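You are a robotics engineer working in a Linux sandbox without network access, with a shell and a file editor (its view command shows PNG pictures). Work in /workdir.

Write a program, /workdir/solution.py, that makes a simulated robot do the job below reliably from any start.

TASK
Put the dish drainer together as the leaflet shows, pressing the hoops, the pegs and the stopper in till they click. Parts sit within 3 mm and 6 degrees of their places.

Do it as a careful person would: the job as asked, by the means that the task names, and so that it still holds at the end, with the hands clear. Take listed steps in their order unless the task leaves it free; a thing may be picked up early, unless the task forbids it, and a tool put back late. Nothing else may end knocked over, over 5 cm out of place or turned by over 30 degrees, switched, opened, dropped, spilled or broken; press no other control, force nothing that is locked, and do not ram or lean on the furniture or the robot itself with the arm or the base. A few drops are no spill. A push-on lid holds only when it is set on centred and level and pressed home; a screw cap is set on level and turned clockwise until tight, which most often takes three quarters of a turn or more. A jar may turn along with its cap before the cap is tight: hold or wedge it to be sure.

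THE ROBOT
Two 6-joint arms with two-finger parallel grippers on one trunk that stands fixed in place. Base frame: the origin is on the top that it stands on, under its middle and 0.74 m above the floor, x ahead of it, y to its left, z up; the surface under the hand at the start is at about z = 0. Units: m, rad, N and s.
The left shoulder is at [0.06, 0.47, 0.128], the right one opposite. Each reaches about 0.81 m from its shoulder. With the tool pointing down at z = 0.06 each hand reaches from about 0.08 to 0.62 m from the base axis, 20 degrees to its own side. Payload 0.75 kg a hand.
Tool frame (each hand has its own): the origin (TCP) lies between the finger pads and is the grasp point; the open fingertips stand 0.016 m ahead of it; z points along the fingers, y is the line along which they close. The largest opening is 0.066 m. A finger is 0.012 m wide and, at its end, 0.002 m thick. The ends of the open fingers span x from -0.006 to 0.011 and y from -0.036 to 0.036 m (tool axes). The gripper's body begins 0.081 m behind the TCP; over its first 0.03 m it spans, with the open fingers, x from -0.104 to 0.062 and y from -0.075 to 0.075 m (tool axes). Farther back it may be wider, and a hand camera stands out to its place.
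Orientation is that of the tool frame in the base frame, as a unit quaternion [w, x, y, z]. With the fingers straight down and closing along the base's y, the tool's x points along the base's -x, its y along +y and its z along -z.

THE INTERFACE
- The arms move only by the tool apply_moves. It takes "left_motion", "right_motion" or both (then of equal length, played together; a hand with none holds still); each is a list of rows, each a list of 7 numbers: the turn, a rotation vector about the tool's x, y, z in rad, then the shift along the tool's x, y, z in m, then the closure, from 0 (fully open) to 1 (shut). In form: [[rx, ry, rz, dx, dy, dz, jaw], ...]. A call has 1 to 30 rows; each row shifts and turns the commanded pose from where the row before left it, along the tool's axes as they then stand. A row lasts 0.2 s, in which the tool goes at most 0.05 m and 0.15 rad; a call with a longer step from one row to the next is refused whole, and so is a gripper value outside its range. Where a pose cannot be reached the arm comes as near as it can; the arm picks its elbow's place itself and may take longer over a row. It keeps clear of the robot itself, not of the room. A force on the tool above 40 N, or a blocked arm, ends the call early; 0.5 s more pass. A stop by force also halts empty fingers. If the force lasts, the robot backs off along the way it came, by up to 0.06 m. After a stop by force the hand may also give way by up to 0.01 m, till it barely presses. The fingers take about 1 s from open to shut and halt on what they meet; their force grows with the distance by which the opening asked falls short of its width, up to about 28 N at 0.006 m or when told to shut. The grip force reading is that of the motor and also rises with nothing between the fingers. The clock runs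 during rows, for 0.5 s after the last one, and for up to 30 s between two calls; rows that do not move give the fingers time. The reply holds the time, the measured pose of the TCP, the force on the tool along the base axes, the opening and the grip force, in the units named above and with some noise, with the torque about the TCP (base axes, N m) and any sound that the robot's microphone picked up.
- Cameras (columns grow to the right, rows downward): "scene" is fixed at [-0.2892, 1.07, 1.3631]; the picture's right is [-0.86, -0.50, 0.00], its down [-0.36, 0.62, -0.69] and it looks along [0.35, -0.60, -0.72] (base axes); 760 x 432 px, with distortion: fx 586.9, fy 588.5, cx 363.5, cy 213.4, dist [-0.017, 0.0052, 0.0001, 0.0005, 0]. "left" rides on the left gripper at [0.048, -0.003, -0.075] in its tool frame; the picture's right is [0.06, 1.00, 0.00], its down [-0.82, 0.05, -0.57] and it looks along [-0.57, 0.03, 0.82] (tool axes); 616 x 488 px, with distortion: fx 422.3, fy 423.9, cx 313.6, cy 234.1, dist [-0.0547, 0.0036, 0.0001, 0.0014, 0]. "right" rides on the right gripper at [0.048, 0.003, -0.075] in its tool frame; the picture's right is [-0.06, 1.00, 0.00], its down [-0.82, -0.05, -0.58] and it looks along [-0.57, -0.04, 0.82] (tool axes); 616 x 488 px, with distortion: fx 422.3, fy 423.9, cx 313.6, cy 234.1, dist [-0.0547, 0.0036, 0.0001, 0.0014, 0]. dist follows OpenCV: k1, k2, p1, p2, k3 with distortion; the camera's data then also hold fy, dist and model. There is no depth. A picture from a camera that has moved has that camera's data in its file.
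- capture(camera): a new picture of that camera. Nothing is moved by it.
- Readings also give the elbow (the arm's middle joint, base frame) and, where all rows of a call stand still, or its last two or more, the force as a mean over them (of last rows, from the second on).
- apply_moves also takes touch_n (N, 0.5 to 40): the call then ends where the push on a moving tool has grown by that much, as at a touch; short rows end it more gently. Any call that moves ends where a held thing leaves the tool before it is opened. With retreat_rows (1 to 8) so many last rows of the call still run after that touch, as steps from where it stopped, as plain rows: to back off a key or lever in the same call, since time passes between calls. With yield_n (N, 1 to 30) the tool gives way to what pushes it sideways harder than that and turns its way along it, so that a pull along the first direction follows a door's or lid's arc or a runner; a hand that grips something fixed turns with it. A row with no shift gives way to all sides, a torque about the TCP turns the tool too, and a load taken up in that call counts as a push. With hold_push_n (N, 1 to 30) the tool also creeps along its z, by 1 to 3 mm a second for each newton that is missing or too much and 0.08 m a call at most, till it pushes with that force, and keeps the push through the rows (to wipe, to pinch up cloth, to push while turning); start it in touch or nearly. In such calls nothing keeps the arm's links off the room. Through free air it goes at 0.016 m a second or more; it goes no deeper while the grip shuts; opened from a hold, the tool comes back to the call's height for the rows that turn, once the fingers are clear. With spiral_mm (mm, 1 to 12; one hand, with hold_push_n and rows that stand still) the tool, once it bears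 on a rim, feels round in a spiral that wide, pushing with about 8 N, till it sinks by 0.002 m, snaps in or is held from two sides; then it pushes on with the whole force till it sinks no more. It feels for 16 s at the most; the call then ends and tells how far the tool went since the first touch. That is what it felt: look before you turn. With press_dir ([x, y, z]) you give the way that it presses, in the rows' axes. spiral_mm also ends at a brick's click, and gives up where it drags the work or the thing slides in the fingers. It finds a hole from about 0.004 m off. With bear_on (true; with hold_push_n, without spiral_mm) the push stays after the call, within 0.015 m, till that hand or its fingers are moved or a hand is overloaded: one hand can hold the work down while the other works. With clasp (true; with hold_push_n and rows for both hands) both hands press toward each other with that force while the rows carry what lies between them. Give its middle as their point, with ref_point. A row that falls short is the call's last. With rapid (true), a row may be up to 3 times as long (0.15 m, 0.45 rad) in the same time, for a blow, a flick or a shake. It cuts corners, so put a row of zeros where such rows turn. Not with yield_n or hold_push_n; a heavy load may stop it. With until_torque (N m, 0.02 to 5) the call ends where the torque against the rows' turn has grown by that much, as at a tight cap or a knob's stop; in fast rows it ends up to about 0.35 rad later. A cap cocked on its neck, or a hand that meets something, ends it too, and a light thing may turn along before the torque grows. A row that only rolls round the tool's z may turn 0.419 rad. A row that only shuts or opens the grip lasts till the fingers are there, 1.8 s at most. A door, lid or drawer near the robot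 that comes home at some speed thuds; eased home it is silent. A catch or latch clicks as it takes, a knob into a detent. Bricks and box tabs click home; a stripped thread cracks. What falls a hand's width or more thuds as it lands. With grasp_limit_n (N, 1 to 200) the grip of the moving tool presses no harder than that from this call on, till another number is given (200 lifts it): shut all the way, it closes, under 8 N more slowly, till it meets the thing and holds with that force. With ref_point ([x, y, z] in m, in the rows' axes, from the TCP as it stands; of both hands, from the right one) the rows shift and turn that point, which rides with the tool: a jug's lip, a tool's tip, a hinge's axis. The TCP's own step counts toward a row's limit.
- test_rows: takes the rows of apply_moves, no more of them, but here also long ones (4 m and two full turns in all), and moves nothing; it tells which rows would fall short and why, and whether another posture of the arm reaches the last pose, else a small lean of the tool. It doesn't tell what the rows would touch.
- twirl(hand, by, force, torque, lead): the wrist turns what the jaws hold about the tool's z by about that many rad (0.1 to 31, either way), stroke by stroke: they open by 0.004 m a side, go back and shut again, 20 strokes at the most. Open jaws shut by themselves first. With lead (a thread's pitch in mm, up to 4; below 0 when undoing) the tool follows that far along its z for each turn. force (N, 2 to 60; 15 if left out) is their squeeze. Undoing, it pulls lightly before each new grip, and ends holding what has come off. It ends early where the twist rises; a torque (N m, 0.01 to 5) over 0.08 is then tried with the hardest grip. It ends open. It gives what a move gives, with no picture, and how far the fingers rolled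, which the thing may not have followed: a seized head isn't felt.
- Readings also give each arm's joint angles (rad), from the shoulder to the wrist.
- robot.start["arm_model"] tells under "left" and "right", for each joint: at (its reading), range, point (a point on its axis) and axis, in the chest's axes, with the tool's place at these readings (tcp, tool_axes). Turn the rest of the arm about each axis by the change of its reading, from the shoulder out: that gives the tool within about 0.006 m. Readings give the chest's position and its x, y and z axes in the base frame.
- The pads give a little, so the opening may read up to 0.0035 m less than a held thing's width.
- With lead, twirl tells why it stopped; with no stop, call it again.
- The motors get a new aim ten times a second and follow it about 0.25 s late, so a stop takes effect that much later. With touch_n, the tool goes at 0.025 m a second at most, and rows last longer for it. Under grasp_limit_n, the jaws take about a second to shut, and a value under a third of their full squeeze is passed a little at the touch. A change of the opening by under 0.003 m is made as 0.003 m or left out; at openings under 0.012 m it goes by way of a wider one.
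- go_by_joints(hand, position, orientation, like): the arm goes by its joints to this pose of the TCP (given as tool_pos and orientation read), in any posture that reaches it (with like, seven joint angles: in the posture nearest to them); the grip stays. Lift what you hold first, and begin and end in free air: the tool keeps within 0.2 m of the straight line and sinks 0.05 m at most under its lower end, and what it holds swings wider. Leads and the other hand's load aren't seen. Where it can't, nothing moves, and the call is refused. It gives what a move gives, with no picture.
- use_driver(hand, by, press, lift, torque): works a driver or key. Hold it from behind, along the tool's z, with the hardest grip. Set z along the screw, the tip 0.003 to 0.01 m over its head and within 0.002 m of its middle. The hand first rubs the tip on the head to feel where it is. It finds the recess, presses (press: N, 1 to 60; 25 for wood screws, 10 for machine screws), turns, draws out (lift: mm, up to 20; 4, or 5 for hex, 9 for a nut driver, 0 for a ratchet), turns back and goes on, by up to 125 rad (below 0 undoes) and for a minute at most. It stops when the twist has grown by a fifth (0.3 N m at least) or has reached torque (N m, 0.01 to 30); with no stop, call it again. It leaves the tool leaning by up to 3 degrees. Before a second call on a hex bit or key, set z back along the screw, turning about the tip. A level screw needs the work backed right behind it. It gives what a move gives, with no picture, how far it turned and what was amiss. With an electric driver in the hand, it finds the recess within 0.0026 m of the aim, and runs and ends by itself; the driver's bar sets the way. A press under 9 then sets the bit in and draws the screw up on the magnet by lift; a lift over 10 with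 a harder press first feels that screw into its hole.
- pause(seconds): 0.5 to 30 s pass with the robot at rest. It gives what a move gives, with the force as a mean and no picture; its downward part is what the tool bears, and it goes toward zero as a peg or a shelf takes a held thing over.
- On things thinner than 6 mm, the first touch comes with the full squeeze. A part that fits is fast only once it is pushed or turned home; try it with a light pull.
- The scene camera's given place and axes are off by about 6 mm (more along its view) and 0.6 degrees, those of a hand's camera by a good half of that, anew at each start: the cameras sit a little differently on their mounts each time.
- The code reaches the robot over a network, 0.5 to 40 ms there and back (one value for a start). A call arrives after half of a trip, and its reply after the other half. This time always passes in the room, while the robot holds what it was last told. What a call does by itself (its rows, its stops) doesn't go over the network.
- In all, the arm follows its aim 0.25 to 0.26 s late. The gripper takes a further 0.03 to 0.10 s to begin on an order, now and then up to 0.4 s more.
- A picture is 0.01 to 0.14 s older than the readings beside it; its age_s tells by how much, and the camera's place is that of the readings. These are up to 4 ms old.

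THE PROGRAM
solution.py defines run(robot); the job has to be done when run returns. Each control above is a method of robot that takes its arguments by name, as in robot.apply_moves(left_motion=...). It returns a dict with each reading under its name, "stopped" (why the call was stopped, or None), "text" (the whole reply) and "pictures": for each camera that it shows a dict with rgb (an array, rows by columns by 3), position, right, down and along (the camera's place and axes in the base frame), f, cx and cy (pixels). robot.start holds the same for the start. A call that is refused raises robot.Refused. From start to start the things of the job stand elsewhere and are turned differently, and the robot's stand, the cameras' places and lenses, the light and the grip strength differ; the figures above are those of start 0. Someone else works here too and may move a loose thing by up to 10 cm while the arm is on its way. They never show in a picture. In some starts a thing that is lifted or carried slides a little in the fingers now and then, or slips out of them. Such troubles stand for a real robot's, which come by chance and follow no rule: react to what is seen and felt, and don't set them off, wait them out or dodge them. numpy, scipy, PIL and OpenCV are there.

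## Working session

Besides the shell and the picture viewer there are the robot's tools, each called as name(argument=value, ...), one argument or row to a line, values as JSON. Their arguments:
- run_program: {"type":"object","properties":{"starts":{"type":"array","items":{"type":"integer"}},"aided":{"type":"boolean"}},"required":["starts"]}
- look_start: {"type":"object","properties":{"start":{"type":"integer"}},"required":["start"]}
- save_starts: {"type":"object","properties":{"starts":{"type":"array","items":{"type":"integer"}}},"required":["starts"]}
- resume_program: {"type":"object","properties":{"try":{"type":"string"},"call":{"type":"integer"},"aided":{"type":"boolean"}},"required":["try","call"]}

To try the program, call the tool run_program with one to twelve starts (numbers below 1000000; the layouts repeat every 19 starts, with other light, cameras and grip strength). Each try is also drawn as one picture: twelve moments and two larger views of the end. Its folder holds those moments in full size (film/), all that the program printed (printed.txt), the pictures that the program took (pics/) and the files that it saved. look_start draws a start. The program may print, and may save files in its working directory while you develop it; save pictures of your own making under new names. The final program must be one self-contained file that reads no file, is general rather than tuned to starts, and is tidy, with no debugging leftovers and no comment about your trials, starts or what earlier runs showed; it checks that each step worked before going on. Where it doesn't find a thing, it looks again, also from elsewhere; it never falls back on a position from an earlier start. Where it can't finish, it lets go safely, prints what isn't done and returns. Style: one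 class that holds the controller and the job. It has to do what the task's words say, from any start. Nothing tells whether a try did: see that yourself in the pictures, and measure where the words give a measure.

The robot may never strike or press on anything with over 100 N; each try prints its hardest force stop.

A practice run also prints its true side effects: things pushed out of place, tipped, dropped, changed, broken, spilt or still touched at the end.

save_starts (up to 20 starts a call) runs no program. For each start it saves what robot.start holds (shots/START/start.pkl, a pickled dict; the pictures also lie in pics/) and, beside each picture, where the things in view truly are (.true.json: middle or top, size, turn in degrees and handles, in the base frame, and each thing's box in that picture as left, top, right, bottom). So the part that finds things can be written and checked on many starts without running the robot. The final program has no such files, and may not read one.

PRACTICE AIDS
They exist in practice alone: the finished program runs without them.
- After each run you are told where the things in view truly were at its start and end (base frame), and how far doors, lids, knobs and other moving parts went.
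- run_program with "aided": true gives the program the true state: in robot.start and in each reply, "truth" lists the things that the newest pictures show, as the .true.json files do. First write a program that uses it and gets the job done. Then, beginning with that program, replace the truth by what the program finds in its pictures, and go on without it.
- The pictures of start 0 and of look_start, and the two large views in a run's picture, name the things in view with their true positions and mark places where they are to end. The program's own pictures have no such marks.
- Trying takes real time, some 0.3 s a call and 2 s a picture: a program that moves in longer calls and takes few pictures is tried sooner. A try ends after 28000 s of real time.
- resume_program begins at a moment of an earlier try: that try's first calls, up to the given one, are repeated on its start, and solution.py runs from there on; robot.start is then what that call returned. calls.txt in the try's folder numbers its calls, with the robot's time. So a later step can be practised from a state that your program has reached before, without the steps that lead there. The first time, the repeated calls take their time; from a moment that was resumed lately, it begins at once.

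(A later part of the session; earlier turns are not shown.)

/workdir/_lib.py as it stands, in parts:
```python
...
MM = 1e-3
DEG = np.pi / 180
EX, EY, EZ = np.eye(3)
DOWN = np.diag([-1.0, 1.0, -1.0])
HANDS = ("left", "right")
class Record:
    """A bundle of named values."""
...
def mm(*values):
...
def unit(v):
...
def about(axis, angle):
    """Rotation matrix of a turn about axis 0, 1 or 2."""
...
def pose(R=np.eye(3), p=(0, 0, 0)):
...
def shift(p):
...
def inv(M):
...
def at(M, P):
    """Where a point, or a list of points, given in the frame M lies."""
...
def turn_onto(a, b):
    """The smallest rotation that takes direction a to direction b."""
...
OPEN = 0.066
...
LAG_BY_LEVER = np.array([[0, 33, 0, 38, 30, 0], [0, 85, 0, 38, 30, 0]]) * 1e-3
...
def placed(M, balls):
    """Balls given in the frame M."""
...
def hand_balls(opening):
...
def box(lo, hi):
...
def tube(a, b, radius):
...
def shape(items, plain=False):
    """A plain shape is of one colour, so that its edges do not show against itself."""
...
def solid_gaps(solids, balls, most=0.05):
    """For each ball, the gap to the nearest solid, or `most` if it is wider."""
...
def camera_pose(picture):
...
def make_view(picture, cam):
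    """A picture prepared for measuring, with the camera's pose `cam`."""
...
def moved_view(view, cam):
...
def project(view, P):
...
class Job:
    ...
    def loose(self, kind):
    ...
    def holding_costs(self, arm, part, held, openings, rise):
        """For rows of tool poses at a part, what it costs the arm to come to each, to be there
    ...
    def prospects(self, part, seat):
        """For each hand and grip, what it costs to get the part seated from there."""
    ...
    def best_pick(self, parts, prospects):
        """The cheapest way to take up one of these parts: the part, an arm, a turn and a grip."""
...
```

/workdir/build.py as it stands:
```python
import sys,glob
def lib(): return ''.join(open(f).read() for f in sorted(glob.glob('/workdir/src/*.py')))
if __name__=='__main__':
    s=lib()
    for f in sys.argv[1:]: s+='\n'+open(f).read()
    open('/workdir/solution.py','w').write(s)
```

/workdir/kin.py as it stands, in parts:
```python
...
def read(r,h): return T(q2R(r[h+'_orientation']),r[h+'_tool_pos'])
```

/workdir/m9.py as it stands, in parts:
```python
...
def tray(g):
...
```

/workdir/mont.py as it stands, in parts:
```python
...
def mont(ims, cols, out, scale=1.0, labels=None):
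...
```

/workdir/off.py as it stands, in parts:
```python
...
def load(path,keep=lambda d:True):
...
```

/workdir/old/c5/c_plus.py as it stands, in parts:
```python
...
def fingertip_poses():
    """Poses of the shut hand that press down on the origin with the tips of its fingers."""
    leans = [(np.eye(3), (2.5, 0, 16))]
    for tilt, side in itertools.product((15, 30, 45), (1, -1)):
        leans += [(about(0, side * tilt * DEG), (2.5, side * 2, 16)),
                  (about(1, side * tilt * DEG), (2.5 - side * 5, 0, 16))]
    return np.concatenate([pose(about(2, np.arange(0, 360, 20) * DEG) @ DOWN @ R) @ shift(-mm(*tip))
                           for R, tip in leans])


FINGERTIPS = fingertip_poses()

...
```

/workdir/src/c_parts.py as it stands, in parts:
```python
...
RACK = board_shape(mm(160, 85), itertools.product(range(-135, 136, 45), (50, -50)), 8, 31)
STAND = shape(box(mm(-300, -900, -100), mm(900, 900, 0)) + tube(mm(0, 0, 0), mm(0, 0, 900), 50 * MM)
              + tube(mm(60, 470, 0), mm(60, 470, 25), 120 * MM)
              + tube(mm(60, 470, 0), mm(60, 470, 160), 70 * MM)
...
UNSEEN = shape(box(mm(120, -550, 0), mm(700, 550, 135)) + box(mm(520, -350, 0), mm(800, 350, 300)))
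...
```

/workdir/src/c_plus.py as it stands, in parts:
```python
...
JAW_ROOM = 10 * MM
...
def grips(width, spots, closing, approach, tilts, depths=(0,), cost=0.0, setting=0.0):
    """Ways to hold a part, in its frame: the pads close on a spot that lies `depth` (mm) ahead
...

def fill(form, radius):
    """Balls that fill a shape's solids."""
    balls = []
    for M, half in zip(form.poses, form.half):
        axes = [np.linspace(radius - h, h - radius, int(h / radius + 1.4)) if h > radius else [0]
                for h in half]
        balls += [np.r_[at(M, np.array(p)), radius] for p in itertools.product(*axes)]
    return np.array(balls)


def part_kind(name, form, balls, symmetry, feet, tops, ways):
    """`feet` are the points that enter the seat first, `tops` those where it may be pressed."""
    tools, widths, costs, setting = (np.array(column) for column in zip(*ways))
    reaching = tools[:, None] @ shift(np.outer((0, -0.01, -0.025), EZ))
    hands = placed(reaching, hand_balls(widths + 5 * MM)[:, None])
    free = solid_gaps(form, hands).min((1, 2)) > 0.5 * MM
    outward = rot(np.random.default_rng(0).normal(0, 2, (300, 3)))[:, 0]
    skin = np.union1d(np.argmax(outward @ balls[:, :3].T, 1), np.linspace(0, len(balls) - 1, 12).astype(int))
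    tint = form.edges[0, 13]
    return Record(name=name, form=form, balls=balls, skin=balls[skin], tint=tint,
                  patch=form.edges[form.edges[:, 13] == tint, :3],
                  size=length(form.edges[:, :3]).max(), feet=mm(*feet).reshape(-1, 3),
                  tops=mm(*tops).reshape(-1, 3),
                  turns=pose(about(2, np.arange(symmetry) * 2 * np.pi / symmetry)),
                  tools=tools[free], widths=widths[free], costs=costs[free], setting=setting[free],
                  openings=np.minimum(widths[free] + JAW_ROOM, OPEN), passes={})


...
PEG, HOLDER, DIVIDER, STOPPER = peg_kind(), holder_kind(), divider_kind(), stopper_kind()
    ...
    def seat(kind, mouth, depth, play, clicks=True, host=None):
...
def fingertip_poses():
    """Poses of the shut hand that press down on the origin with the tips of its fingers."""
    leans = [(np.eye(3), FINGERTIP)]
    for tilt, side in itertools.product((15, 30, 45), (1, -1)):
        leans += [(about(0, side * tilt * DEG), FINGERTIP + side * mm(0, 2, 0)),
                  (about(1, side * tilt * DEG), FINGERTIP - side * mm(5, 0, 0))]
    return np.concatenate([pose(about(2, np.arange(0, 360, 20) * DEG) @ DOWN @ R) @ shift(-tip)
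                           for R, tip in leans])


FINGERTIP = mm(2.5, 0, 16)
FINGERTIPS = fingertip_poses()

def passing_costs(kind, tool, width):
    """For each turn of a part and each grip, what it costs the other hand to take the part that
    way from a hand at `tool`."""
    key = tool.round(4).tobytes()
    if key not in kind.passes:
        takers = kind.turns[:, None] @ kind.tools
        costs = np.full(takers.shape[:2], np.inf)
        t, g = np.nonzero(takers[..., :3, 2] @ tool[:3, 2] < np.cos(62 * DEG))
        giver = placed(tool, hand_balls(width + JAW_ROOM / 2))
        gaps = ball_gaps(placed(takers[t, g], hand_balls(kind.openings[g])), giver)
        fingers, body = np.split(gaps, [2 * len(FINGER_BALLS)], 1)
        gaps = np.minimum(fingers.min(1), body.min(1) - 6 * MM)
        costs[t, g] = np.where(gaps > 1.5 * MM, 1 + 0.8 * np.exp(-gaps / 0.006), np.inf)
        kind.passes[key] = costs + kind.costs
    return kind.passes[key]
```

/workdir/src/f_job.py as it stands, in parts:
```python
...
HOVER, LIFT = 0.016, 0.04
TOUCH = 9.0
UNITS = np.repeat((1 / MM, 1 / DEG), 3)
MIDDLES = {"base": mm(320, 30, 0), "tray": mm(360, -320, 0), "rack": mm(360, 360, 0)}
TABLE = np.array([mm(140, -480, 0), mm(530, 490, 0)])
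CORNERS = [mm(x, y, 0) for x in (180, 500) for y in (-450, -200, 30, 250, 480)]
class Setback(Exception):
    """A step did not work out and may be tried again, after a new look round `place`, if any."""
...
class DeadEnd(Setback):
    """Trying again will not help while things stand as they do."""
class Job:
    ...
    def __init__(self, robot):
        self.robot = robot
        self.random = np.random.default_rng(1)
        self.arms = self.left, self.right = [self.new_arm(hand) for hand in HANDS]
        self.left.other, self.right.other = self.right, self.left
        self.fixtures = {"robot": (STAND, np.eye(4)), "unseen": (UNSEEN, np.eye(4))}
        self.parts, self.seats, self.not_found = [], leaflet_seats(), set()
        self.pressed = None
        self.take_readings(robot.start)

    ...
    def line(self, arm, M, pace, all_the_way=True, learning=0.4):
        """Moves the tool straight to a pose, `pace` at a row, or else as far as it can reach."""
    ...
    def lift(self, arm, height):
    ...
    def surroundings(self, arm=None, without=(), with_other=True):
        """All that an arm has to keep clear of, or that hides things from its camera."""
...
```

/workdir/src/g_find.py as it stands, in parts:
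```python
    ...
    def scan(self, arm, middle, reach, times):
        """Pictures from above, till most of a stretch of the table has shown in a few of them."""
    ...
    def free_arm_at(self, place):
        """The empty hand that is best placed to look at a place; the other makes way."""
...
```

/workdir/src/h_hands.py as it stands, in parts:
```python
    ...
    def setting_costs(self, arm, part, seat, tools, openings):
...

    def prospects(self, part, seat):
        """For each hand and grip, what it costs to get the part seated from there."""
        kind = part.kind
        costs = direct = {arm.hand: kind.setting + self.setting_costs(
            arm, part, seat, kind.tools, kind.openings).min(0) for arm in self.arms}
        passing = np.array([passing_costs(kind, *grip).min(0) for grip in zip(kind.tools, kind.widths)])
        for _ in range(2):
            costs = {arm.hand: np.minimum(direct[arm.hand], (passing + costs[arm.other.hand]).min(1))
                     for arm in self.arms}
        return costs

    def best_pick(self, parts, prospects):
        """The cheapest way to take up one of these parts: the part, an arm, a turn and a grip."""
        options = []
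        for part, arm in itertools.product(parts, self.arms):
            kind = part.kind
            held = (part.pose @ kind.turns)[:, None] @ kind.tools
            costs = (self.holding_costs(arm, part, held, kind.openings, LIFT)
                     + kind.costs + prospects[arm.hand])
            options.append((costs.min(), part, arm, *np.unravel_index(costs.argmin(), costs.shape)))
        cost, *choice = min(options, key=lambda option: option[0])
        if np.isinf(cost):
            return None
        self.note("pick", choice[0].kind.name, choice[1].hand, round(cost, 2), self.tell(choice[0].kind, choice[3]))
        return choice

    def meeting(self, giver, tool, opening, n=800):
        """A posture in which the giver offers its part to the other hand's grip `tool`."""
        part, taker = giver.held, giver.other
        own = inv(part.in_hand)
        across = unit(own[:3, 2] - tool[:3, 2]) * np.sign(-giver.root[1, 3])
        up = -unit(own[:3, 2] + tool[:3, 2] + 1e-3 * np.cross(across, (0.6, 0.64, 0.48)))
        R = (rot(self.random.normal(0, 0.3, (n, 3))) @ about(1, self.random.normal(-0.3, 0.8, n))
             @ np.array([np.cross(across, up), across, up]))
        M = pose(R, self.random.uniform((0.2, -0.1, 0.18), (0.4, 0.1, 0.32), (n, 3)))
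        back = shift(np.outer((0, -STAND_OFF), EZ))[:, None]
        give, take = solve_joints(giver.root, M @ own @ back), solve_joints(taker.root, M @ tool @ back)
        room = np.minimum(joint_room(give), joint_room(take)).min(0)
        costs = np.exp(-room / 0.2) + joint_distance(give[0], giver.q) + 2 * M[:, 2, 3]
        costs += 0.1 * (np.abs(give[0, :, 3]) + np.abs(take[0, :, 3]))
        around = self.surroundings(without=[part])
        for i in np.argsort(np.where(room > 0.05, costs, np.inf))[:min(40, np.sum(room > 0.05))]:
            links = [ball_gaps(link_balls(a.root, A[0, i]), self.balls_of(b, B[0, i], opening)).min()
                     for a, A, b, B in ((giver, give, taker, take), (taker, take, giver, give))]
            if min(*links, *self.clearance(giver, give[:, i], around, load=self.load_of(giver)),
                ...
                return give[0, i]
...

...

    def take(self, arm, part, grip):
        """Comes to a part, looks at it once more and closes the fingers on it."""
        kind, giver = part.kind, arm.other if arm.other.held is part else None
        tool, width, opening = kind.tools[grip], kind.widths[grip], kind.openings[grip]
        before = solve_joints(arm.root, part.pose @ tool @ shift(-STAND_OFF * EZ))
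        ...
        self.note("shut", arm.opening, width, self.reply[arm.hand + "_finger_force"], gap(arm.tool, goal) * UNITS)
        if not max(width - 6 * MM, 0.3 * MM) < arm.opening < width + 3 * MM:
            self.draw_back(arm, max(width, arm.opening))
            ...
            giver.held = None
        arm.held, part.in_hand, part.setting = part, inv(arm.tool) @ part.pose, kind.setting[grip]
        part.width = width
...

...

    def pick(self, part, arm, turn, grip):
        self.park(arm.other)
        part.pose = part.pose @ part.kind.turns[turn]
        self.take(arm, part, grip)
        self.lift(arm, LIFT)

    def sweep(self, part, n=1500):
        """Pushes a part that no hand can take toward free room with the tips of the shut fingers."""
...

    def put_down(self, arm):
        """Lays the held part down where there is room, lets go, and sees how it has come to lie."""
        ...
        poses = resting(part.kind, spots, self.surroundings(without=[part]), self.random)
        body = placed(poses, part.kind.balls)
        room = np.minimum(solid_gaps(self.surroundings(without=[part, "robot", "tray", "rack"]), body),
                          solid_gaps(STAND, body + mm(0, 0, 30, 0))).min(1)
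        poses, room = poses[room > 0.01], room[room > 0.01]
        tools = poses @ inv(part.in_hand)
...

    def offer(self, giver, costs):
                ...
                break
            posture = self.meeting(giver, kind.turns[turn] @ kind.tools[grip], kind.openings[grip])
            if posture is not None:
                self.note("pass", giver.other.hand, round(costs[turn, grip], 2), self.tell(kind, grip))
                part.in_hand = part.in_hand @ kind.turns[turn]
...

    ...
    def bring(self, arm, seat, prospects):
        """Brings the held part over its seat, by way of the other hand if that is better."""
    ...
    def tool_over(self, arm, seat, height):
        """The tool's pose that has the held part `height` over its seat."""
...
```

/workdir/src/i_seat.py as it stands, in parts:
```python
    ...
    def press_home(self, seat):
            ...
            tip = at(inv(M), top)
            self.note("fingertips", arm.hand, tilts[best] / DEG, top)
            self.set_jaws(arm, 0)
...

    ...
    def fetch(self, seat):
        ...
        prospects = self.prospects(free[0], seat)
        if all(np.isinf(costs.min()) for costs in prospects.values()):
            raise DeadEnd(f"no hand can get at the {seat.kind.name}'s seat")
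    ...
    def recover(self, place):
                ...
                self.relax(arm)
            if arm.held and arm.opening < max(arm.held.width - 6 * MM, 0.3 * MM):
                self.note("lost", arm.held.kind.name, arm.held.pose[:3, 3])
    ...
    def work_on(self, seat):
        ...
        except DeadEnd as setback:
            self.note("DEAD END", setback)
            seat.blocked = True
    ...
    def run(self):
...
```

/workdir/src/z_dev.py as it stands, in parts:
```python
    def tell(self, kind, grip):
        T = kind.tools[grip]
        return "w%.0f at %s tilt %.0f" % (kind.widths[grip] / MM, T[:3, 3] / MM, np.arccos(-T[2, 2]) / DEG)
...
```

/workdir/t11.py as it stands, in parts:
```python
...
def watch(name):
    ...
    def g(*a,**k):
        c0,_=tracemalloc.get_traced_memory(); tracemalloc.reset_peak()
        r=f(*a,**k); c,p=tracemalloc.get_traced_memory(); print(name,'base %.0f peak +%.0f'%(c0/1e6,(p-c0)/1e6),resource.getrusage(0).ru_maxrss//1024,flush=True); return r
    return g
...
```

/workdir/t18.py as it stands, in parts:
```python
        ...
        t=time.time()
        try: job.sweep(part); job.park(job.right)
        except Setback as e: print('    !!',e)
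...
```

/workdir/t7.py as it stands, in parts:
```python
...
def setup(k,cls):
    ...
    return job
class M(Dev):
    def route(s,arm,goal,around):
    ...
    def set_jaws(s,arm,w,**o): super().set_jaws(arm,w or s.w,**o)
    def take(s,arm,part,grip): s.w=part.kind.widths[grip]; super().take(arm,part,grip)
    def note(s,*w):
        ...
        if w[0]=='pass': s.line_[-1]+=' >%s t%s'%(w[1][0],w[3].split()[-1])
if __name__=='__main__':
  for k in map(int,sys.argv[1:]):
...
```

```bash
cd /workdir; sed -i 's/^class M(Dev):/class M(Dev):\n    w=0/' t7.py; sed -i 's/try: job.sweep/job.w=0\n        try: job.sweep/' t18.py
(python3 t18.py 0 1 2 3 4 5 > o1.txt 2>&1 & python3 t18.py 6 7 8 9 10 11 > o2.txt 2>&1; wait); cat o1.txt o2.txt | cut -c1-200
```

```text
0 blocked at [36. 54. 21.] [-0.74 -0.58 -0.34]
    sweep right -1.3 0.02509892291598479 [-0.43  0.11 -0.9 ] [-34.59   2.24   0.  ]
0 blocked at [-36.  19.  21.] [-0.59  0.73 -0.34]
    !! no hand can get at the stopper
0 blocked at [-82. 102.  21.] [-0.78  0.52 -0.34]
    sweep right -1.08 0.02381148070610661 [ 0.15 -0.55 -0.83] [  4.63 -34.35   0.  ]
0 blocked at [-17.  30.  21.] [ 0.73  0.59 -0.34]
    !! no hand can get at the stopper
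0 blocked at [ 4.  9. 21.] [ 0.67 -0.66 -0.34]
    !! no hand can get at the stopper
2 blocked at [-64. -43.  21.] [ 0.78 -0.52 -0.34]
    !! no hand can get at the stopper
2 blocked at [-81.  89.  21.] [ 0.04 -0.94 -0.34]
    !! no hand can get at the stopper
5 blocked at [93. 72. 21.] [-0.84 -0.42 -0.34]
    !! no hand can get at the stopper
5 blocked at [-72. -38.  21.] [ 0.73 -0.59 -0.34]
    !! no hand can get at the stopper
[1.9 2.  2.  2.  2.  2.  2.1 2.1 2.1 2.1 2.2 2.2 2.3 2.3 2.3 2.4 2.4 2.4 2.4 2.4 2.4 2.4 2.4 2.4 2.4 2.4 2.5 2.5 2.5 2.5 2.5 2.5 2.5 2.5 2.5 2.5 2.6 2.6 2.6 2.6 2.7 2.7 2.7 2.7 2.7 2.7 2.7 2.7 2.7
 2.7 2.8 2.8 2.8 2.8 3.  3.  3.  3.  3.1 3.1 3.2 3.3 3.4 inf inf inf inf inf inf inf inf inf]
6 blocked at [43. 37. 21.] [-0.5  -0.79 -0.34]
    !! no hand can get at the stopper
6 blocked at [-115.   55.   21.] [ 0.79 -0.51 -0.34]
    sweep right -2.47 0.048035209088519625 [ 0.57 -0.16 -0.81] [ 45.06 -18.63   0.  ]
6 blocked at [-82. 105.  21.] [-0.88  0.32 -0.34]
    !! no hand can get at the stopper
7 blocked at [-66. -10.  21.] [-0.87 -0.36 -0.34]
    !! no hand can get at the stopper
7 blocked at [-46. -76.  21.] [ 0.79 -0.51 -0.34]
    sweep right -1.53 0.029926603501927152 [-0.19  0.53 -0.83] [-15.65  36.08   0.  ]
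8 blocked at [-26.  29.  21.] [-0.94 -0.02 -0.34]
    !! no hand can get at the stopper
8 blocked at [ 6. 58. 21.] [-0.54  0.77 -0.34]
    !! no hand can get at the stopper
9 blocked at [-33.  26.  21.] [-0.92 -0.19 -0.34]
    sweep right -2.84 0.05 [-0.43  0.11 -0.9 ] [-34.59   2.24   0.  ]
9 blocked at [-74. -25.  21.] [-0.32 -0.88 -0.34]
    !! no hand can get at the stopper
10 blocked at [-42. -77.  21.] [-0.94 -0.05 -0.34]
    sweep right -1.47 0.03167772944540281 [-0.5   0.59 -0.64] [-25.19  17.58   0.  ]
11 blocked at [-81.  15.  21.] [-0.91 -0.23 -0.34]
    sweep right -1.05 0.022731717982780907 [ 0.48 -0.3  -0.82] [ 26.86 -21.57   0.  ]
[2.  2.  2.  2.  2.  2.  2.  2.  2.  2.1 2.1 2.1 2.1 2.1 2.1 2.1 2.2 2.2 2.3 2.3 2.3 2.3 2.3 2.4 2.4 2.4 2.4 2.4 2.4 2.4 2.4 2.5 2.5 2.5 2.5 2.6 2.6 2.6 2.6 2.6 2.6 2.6 2.7 2.7 2.7 2.7 2.7 2.7 2.7
 2.8 2.8 2.8 2.8 2.9 2.9 2.9 2.9 2.9 3.  3.2 4.7 inf inf inf inf inf inf inf inf inf inf inf]
```

```bash
cd /workdir; cat > t19.py <<'EOF'
from t7 import *
k_=STOPPER; res=[]
SK=(0,15,-15,30,-30,45,-45)
free={}
for s in SK:
    T=k_.tools@pose(about(2,s*DEG)); best=np.full(len(T),np.inf)
    for extra in (30,25,20,15,10,5,0):
        o=np.minimum(k_.widths+extra*MM+5*MM,OPEN-5*MM)
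        g=solid_gaps(k_.form,placed(T[:,None]@shift(np.outer((0,-.01,-.025),EZ)),hand_balls(o)[:,None])).min((1,2))
        best=np.where(g>.5*MM,o+5*MM,best)
    free[s]=best
for k in map(int,sys.argv[1:]):
    job=setup(k,M); rng=np.random.default_rng(k); seat=job.seats[0]; part=job.loose(STOPPER)[0]; tray=job.fixtures['tray'][1]
    pr=job.prospects(part,seat); n=0
    while n<12:
        P=tray@shift((rng.uniform(-.14,.15),rng.uniform(-.11,.115),.0215))@pose(about(2,rng.uniform(0,7))@about(1,110*DEG))
        if solid_gaps(job.surroundings(without=[part]),placed(shift(mm(0,0,3))@P,STOPPER.balls)).min()<0: continue
        n+=1; part.pose=P
        if job.best_pick([part],pr): continue
        c=[]
        for s in SK[1:]:
            held=(P@k_.turns)[:,None]@k_.tools@pose(about(2,s*DEG)); ok=np.isfinite(free[s])
            C=job.holding_costs(job.right,part,held[:,ok],free[s][ok],LIFT)+(k_.costs+pr['right'])[ok]; t,g=np.unravel_index(C.argmin(),C.shape)
            c.append('%.1f/w%.0f'%(C.min(),k_.widths[ok][g]/MM) if np.isfinite(C.min()) else '-')
        print(k,'blocked at',(at(inv(tray),P[:3,3])/MM).round(),c)
EOF
(python3 t19.py 0 1 2 3 4 5 > o1.txt 2>&1 & python3 t19.py 6 7 8 9 10 11 > o2.txt 2>&1; wait); cat o1.txt o2.txt | cut -c1-200
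```

```text
0 blocked at [36. 54. 21.] ['-', '2.9/w28', '-', '2.7/w28', '3.3/w34', '2.7/w28']
0 blocked at [-36.  19.  21.] ['2.7/w28', '-', '2.6/w28', '-', '2.5/w28', '3.2/w34']
0 blocked at [-82. 102.  21.] ['-', '3.1/w28', '-', '2.7/w28', '3.7/w34', '2.8/w28']
0 blocked at [-17.  30.  21.] ['-', '2.7/w28', '-', '2.6/w28', '3.2/w34', '2.5/w28']
0 blocked at [ 4.  9. 21.] ['-', '-', '2.7/w28', '-', '2.6/w28', '2.6/w28']
2 blocked at [-64. -43.  21.] ['-', '-', '-', '2.3/w28', '-', '-']
2 blocked at [-81.  89.  21.] ['-', '3.1/w34', '-', '3.0/w34', '2.4/w28', '-']
5 blocked at [93. 72. 21.] ['-', '-', '-', '-', '-', '-']
5 blocked at [-72. -38.  21.] ['-', '-', '-', '-', '-', '2.7/w28']
6 blocked at [43. 37. 21.] ['-', '-', '-', '2.1/w28', '-', '2.2/w28']
6 blocked at [-115.   55.   21.] ['-', '-', '3.0/w28', '-', '2.4/w28', '3.0/w34']
6 blocked at [-82. 105.  21.] ['-', '2.2/w28', '2.3/w28', '2.9/w28', '2.4/w28', '3.0/w34']
7 blocked at [-66. -10.  21.] ['2.3/w28', '-', '2.5/w28', '-', '-', '-']
7 blocked at [-46. -76.  21.] ['2.7/w28', '3.0/w34', '2.6/w28', '2.8/w34', '2.3/w28', '2.4/w28']
8 blocked at [-26.  29.  21.] ['-', '-', '-', '2.5/w28', '-', '2.7/w28']
8 blocked at [ 6. 58. 21.] ['2.6/w28', '-', '2.6/w28', '2.7/w28', '2.6/w28', '3.1/w28']
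9 blocked at [-33.  26.  21.] ['-', '3.0/w28', '-', '3.0/w28', '-', '2.6/w28']
9 blocked at [-74. -25.  21.] ['2.9/w28', '-', '-', '-', '-', '-']
10 blocked at [-42. -77.  21.] ['-', '-', '-', '2.3/w28', '-', '2.3/w28']
11 blocked at [-81.  15.  21.] ['-', '3.2/w34', '-', '-', '-', '-']
```

```bash
cd /workdir; python3 - <<'EOF'
def sub(p,a,b,n=1):
    s=open(p).read(); assert s.count(a)>=1,(p,a); open(p,'w').write(s.replace(a,b) if n==0 else s.replace(a,b,n))
def cut(p,a,b,new=''):
    s=open(p).read(); i=s.index(a); j=s.index(b,i); open(p,'w').write(s[:i]+new+s[j:])
cut('src/h_hands.py','    def sweep(','    def put_down(','''    def move_clear(self, parts):
        """Pinches askew a part that no proper grip can reach, and lays it down in the open."""
        for skew in np.array([15, -15, 30, -30, 45, -45]) * DEG:
            choice = self.best_pick(parts, skewed(parts[0].kind, skew), dict.fromkeys(HANDS, 0))
            if choice:
                return self.put_down(self.pick(*choice))
        raise DeadEnd(f"no hand can get at the {parts[0].kind.name}")

''')
cut('src/c_plus.py','def part_kind(','    outward =','''def grip_set(form, tools, widths, costs, setting, extras=(0,), leeway=6 * MM):
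    """Those grips whose fingers get round the part, each widened by the least extra that it
    needs. The shut fingers may read up to `leeway` less than a grip's width."""
    reaching = tools[:, None] @ shift(np.outer((0, -0.01, -0.025), EZ))
    spans = widths + np.array(extras)[:, None] * MM
    fits = np.array([solid_gaps(form, placed(reaching, hand_balls(span + 5 * MM)[:, None])).min((1, 2))
                     for span in spans]) > 0.5 * MM
    widths = np.min(spans, 0, where=fits, initial=np.inf)
    free = widths < OPEN - 5 * MM
    return Record(tools=tools[free], widths=widths[free], costs=costs[free], setting=setting[free],
                  openings=np.minimum(widths[free] + JAW_ROOM, OPEN), leeway=leeway)


def skewed(kind, skew):
    """A kind's grips turned about their approach; they are good only for moving a part."""
    own = kind.grips
    return grip_set(kind.form, own.tools @ pose(about(2, skew)), own.widths, own.costs,
                    own.setting + np.inf, range(0, 31, 5), OPEN)


def part_kind(name, form, balls, symmetry, feet, tops, ways):
    """`feet` are the points that enter the seat first, `tops` those where it may be pressed."""
''')
sub('src/c_plus.py','''                  tools=tools[free], widths=widths[free], costs=costs[free], setting=setting[free],
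                  openings=np.minimum(widths[free] + JAW_ROOM, OPEN), passes={})''','''                  grips=grip_set(form, *(np.array(column) for column in zip(*ways))), passes={})''')
sub('src/c_plus.py','kind.turns[:, None] @ kind.tools','kind.turns[:, None] @ kind.grips.tools')
sub('src/c_plus.py','hand_balls(kind.openings[g])','hand_balls(kind.grips.openings[g])')
sub('src/c_plus.py','costs + kind.costs','costs + kind.grips.costs')
cut('src/c_plus.py','    leans = [(np.eye(3), FINGERTIP)]','FINGERTIPS =','''    leans = [(np.eye(3), (2.5, 0, 16))]
    for tilt, side in itertools.product((15, 30, 45), (1, -1)):
        leans += [(about(0, side * tilt * DEG), (2.5, side * 2, 16)),
                  (about(1, side * tilt * DEG), (2.5 - side * 5, 0, 16))]
    return np.concatenate([pose(about(2, np.arange(0, 360, 20) * DEG) @ DOWN @ R) @ shift(-mm(*tip))
                           for R, tip in leans])


''')
cut('src/h_hands.py','    def prospects(','    def meeting(','''    def prospects(self, part, seat):
        """For each hand and grip, what it costs to get the part seated from there."""
        kind, own = part.kind, part.kind.grips
        costs = direct = {arm.hand: own.setting + self.setting_costs(
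            arm, part, seat, own.tools, own.openings).min(0) for arm in self.arms}
        if all(np.isinf(each.min()) for each in direct.values()):
            raise DeadEnd(f"no hand can get at the seat of the {kind.name}")
        passing = np.array([passing_costs(kind, *grip).min(0) for grip in zip(own.tools, own.widths)])
        for _ in range(2):
            costs = {arm.hand: np.minimum(direct[arm.hand], (passing + costs[arm.other.hand]).min(1))
                     for arm in self.arms}
        return costs

    def best_pick(self, parts, grips, prospects):
        """The cheapest way to take up one of these parts, as arguments for `pick`, or None."""
        least, choice = np.inf, None
        for part, arm in itertools.product(parts, self.arms):
            held = (part.pose @ part.kind.turns)[:, None] @ grips.tools
            costs = (self.holding_costs(arm, part, held, grips.openings, LIFT)
                     + grips.costs + prospects[arm.hand])
            if costs.min(initial=np.inf) < least:
                least, choice = costs.min(), (arm, part, grips, *np.unravel_index(costs.argmin(), costs.shape))
        if choice: self.note("pick", parts[0].kind.name, choice[0].hand, round(least, 2), self.tell(grips, choice[4]))
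        return choice

''')
sub('src/h_hands.py','def take(self, arm, part, grip):','def take(self, arm, part, grips, grip):')
sub('src/h_hands.py','kind.tools[grip], kind.widths[grip], kind.openings[grip]','grips.tools[grip], grips.widths[grip], grips.openings[grip]')
sub('src/h_hands.py','max(width - 6 * MM, 0.3 * MM) < arm.opening','max(width - grips.leeway, EMPTY) < arm.opening')
sub('src/h_hands.py','kind.setting[grip]','grips.setting[grip]')
sub('src/h_hands.py','''    def pick(self, part, arm, turn, grip):''','''    def pick(self, arm, part, grips, turn, grip):''')
sub('src/h_hands.py','''        self.take(arm, part, grip)
        self.lift(arm, LIFT)
''','''        self.take(arm, part, grips, grip)
        self.lift(arm, LIFT)
        return arm
''')
sub('src/h_hands.py','kind.turns[turn] @ kind.tools[grip], kind.openings[grip])','kind.turns[turn] @ kind.grips.tools[grip],\n                                   kind.grips.openings[grip])')
sub('src/h_hands.py','self.tell(kind, grip))','self.tell(kind.grips, grip))')
sub('src/h_hands.py','self.take(arm, part, grip)','self.take(arm, part, kind.grips, grip)')
sub('src/h_hands.py','''        body = placed(poses, part.kind.balls)
        room = np.minimum(solid_gaps(self.surroundings(without=[part, "robot", "tray", "rack"]), body),
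                          solid_gaps(STAND, body + mm(0, 0, 30, 0))).min(1)
''','''        room = solid_gaps(self.surroundings(without=[part, "table", "tray", "rack"]),
                          placed(poses, part.kind.skin), 0.07).min(1)
''')
sub('src/c_parts.py','''STAND = shape(box(mm(-300, -900, -100), mm(900, 900, 0)) + tube(mm(0, 0, 0), mm(0, 0, 900), 50 * MM)
''','''TABLE = shape(box(mm(-300, -900, -100), mm(900, 900, 0)))
STAND = shape(tube(mm(0, 0, 0), mm(0, 0, 900), 50 * MM)
''')
sub('src/f_job.py','TABLE = np.array','WORK_AREA = np.array')
sub('src/g_find.py','*TABLE','*WORK_AREA'); sub('src/h_hands.py','*TABLE','*WORK_AREA')
sub('src/f_job.py','''{"robot": (STAND, np.eye(4)), "unseen": (UNSEEN, np.eye(4))}''','''{"table": (TABLE, np.eye(4)), "robot": (STAND, np.eye(4)),
                         "unseen": (UNSEEN, np.eye(4))}''')
sub('src/f_job.py','TOUCH = 9.0\n','TOUCH = 9.0\nEMPTY = 0.6 * MM\n')
sub('src/i_seat.py','arm.opening < max(arm.held.width - 6 * MM, 0.3 * MM)','arm.opening < EMPTY')
cut('src/i_seat.py','        if all(np.isinf(costs.min())','    def fill(','''        choice = self.best_pick(free, seat.kind.grips, prospects)
        if choice is None:
            self.move_clear(free)
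            raise Setback(f"the {seat.kind.name} had to be moved into the open")
        return self.bring(self.pick(*choice), seat, prospects)

''')
sub('src/z_dev.py','''kind, grip):
        T = kind.tools[grip]''','''kind, grip):
        T = kind.tools[grip]''')
sub('t7.py',"def take(s,arm,part,grip): s.w=part.kind.widths[grip]; super().take(arm,part,grip)","def take(s,arm,part,grips,grip): s.w=grips.widths[grip]; super().take(arm,part,grips,grip)")
EOF
grep -n "kind\.\(tools\|widths\|openings\|costs\|setting\)" src/*.py
cat > t8.py <<'EOF'
from t7 import *
LAG_BY_LEVER*=0
class N(M):
    def note(s,*w):
        if w[0] in('pick','pass','fingertips','blocked','SETBACK','DEAD END'): print(s.robot.n,*w,flush=True)
    def anchor(s,v,*a): v.astray=False
    def look(s,arm): return moved_view(arm.view,arm.tool@arm.mount)
    def press_home(s,seat):
        s.w=0
        try: super().press_home(seat)
        except Setback: seat.home=True
    def press(s,arm,seat,*a):
        if arm.held: s.line(arm,s.tool_over(arm,seat,0)); seat.home=s.random.random()<.8
        return False
    def put_down(s,arm):
        p=arm.held; s.back=p; super().put_down(arm); print('put down',p.pose[:3,3],p.pose[:3,2])
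    def take_stock(s,place):
        if getattr(s,'back',None): s.parts.append(s.back); s.back=None
        s.scan(s.free_arm_at(place),place,.14,4)
    def calibrate(s): pass
    def survey(s,v): pass
if __name__=='__main__':
  for k in map(int,sys.argv[1:]):
    job=setup(k,N); t=time.time()
    job.loose(STOPPER)[0].pose=job.fixtures['tray'][1]@pose(turn_onto(EZ,unit(np.array([.85,-.4,-.35]))),mm(-60.3,-52,21.9))
    job.run(); print(job.robot.n,time.time()-t,__import__('resource').getrusage(0).ru_maxrss//1024)
EOF
timeout 560 python3 t8.py 11
```

```text
src/z_dev.py:2:        T = kind.tools[grip]
src/z_dev.py:3:        return "w%.0f at %s tilt %.0f" % (kind.widths[grip] / MM, T[:3, 3] / MM, np.arccos(-T[2, 2]) / DEG)
2 pick stopper right 1.04 w28 at [ 10.05   0.   -10.14] tilt 105
put down [ 0.33 -0.46  0.01] [-0.22 -0.93 -0.28]
19 SETBACK the stopper had to be moved into the open
19 pick stopper right 2.45 w28 at [ 10.05   0.   -10.14] tilt 105
26 pass left 1.85 w14 at [ 3.7   0.   18.41] tilt 30Traceback (most recent call last):
  File "/workdir/t8.py", line 26, in <module>
    job.run(); print(job.robot.n,time.time()-t,__import__('resource').getrusage(0).ru_maxrss//1024)
    ~~~~~~~^^
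  File "/workdir/_lib.py", line 2146, in run
    self.assemble()
    ~~~~~~~~~~~~~^^
  File "/workdir/_lib.py", line 2134, in assemble
    if not self.attempt(self.work_on, seat, tries=6):
           ~~~~~~~~~~~~^^^^^^^^^^^^^^^^^^^^^^^^^^^^^
  File "/workdir/_lib.py", line 2103, in attempt
    work(*arguments)
    ~~~~^^^^^^^^^^^^
  File "/workdir/_lib.py", line 2120, in work_on
    self.fill(seat)
    ~~~~~~~~~^^^^^^
  File "/workdir/_lib.py", line 2069, in fill
    self.insert(arm, seat)
    ~~~~~~~~~~~^^^^^^^^^^^
  File "/workdir/_lib.py", line 1981, in insert
    if self.lower_into(arm, seat):
       ~~~~~~~~~~~~~~~^^^^^^^^^^^
  File "/workdir/_lib.py", line 1967, in lower_into
    self.press(arm, seat, foot, 21 if seat.clicks else TOUCH, bottom - 1.5 * MM)
    ~~~~~~~~~~^^^^^^^^^^^^^^^^^^^^^^^^^^^^^^^^^^^^^^^^^^^^^^^^^^^^^^^^^^^^^^^^^^
  File "/workdir/t8.py", line 13, in press
    if arm.held: s.line(arm,s.tool_over(arm,seat,0)); seat.home=s.random.random()<.8
                 ~~~~~~^^^^^^^^^^^^^^^^^^^^^^^^^^^^^
TypeError: Job.line() missing 1 required positional argument: 'pace'
```

```bash
cd /workdir; sed -i 's/s.tool_over(arm,seat,0)); seat.home/s.tool_over(arm,seat,0),.004); seat.home/' t8.py; (timeout 570 python3 t8.py 11 > o1.txt 2>&1 &) ; cat > t20.py <<'EOF'
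from off import *
ims=[]
for k in (0,3,7,11,12,16):
    S=pickle.load(open(f'shots/{k}/start.pkl','rb')); p=S['pictures']['scene']; v=make_view(p,camera_pose(p)); im=v.rgb[:,:,::-1].copy()
    for y in(-.6,-.5,.5,.6):
        for u in project(v,np.array([(x,y,0) for x in np.arange(0,.7,.02)])): cv2.circle(im,tuple(u.round().astype(int).tolist()),1,(0,0,255) if abs(y)<.55 else (255,0,0),-1)
    ims.append(im)
mont(ims,2,'v/x.png',.9)
EOF
python3 t20.py
```

```text
(no output)
```

View /workdir/v/x.png

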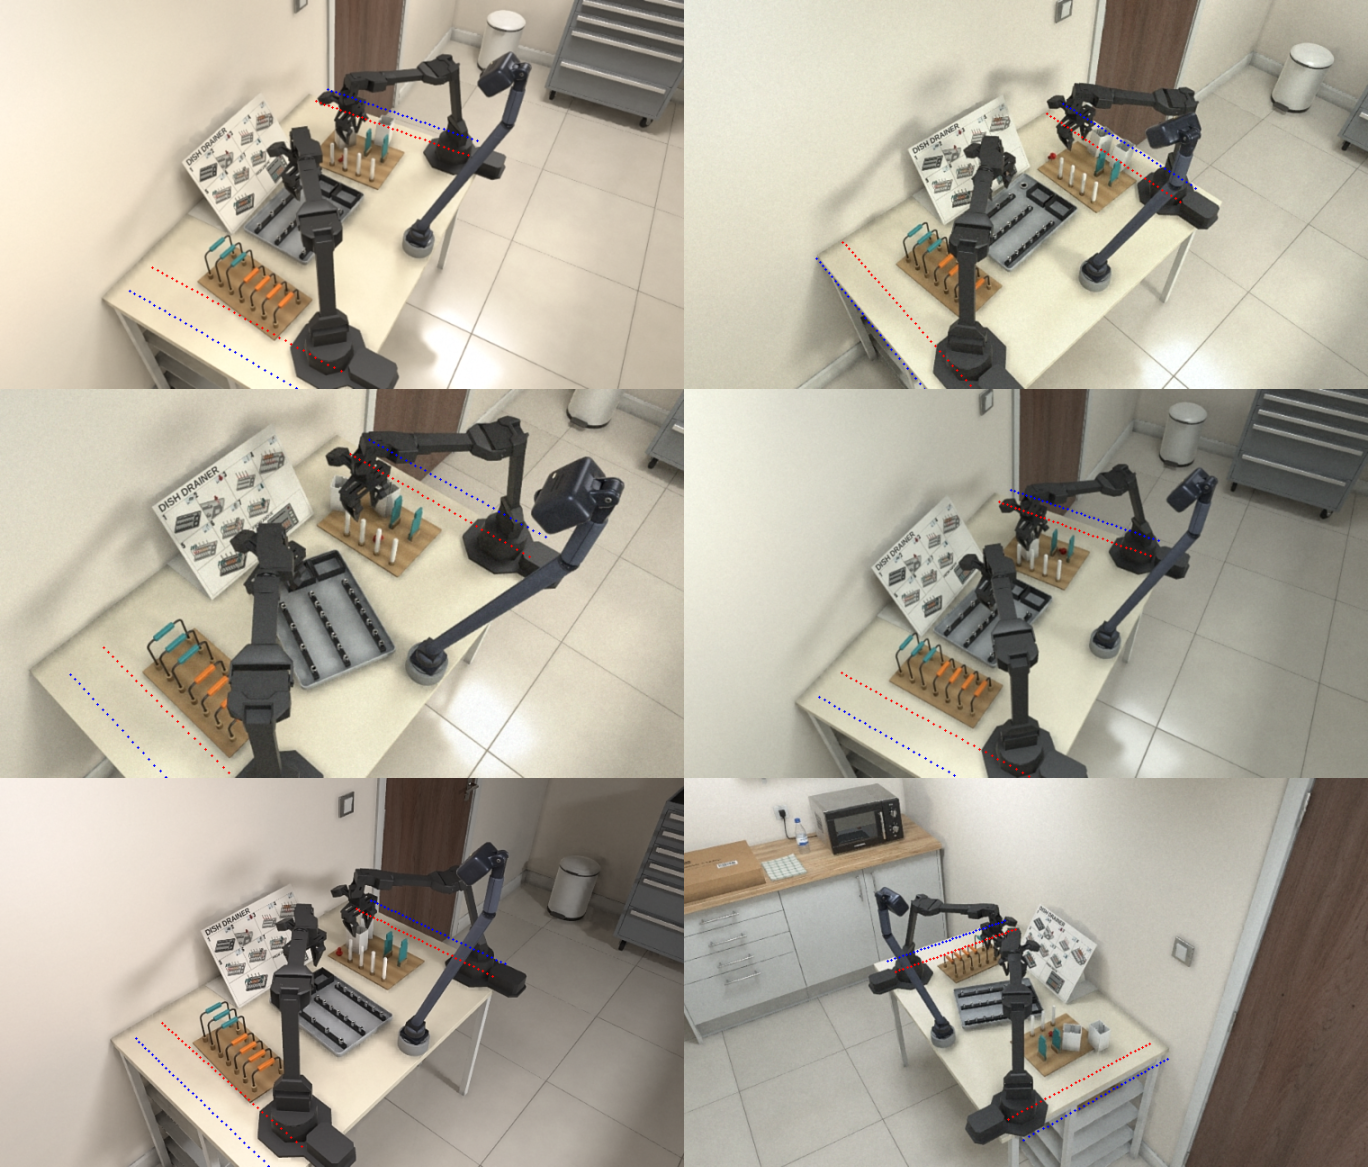

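```bash
cd /workdir; sed -i 's/self.random.uniform(\*WORK_AREA, (4000, 3))/self.random.uniform(*WORK_AREA * (1, 0.93, 1), (4000, 3))/' src/h_hands.py; sleep 150; cat o1.txt | cut -c1-120 | tail -50
```

```text
2 pick stopper right 1.04 w28 at [ 10.05   0.   -10.14] tilt 105
put down [ 0.33 -0.46  0.01] [-0.22 -0.93 -0.28]
19 SETBACK the stopper had to be moved into the open
19 pick stopper right 2.45 w28 at [ 10.05   0.   -10.14] tilt 105
26 pass left 1.85 w14 at [ 3.7   0.   18.41] tilt 30
53 pick peg left 0.64 w13 at [-1.06  0.   41.06] tilt 45
77 pick peg left 0.69 w13 at [-1.06  0.   41.06] tilt 45
101 pick peg right 0.62 w13 at [-1.06  0.   41.06] tilt 45
125 pick peg right 0.31 w13 at [-1.3   0.   40.75] tilt 30
147 pick low hoop left 0.1 w12 at [ 0.  -1.5 37. ] tilt 0
168 pick low hoop left 0.31 w12 at [ 0.  -1.5 37. ] tilt 0
190 fingertips left 0.0 [0.33 0.08 0.1 ]
194 fingertips left 0.0 [0.35 0.08 0.1 ]
197 fingertips left 0.0 [0.31 0.09 0.1 ]
200 fingertips left 0.0 [0.33 0.08 0.1 ]
203 pick low hoop left 0.34 w12 at [ 0.  -1.5 37. ] tilt 0
226 pick low hoop left 0.89 w12 at [ 0.  -1.5 44. ] tilt 0
249 pick tall hoop left 0.1 w12 at [ 0.   1.5 57. ] tilt 0
272 pick tall hoop left 0.29 w12 at [ 0.   1.5 57. ] tilt 0
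294 pick tall hoop left 0.26 w12 at [ 0.   1.5 57. ] tilt 0
316 pick holder right 0.02 w54 at [ 0.  -1.5 28. ] tilt 0
340 pick holder right 0.03 w54 at [ 0.   1.5 28. ] tilt 0
364 pick divider right 0.28 w8 at [ 0.15  0.   52.22] tilt 15
396 pick divider right 0.24 w8 at [-1.5  0.  52. ] tilt 0
The drainer is put together.
433 29.570963144302368 138
```

```bash
cd /workdir; echo 'def exp(job): job.run()' > dev/whole.py; python3 build.py dev/rec.py dev/whole.py; python3 -c "
import time;t=time.time()
import solution;print(time.time()-t)"; rm -f notes.txt
```

```text
0.40433835983276367
```

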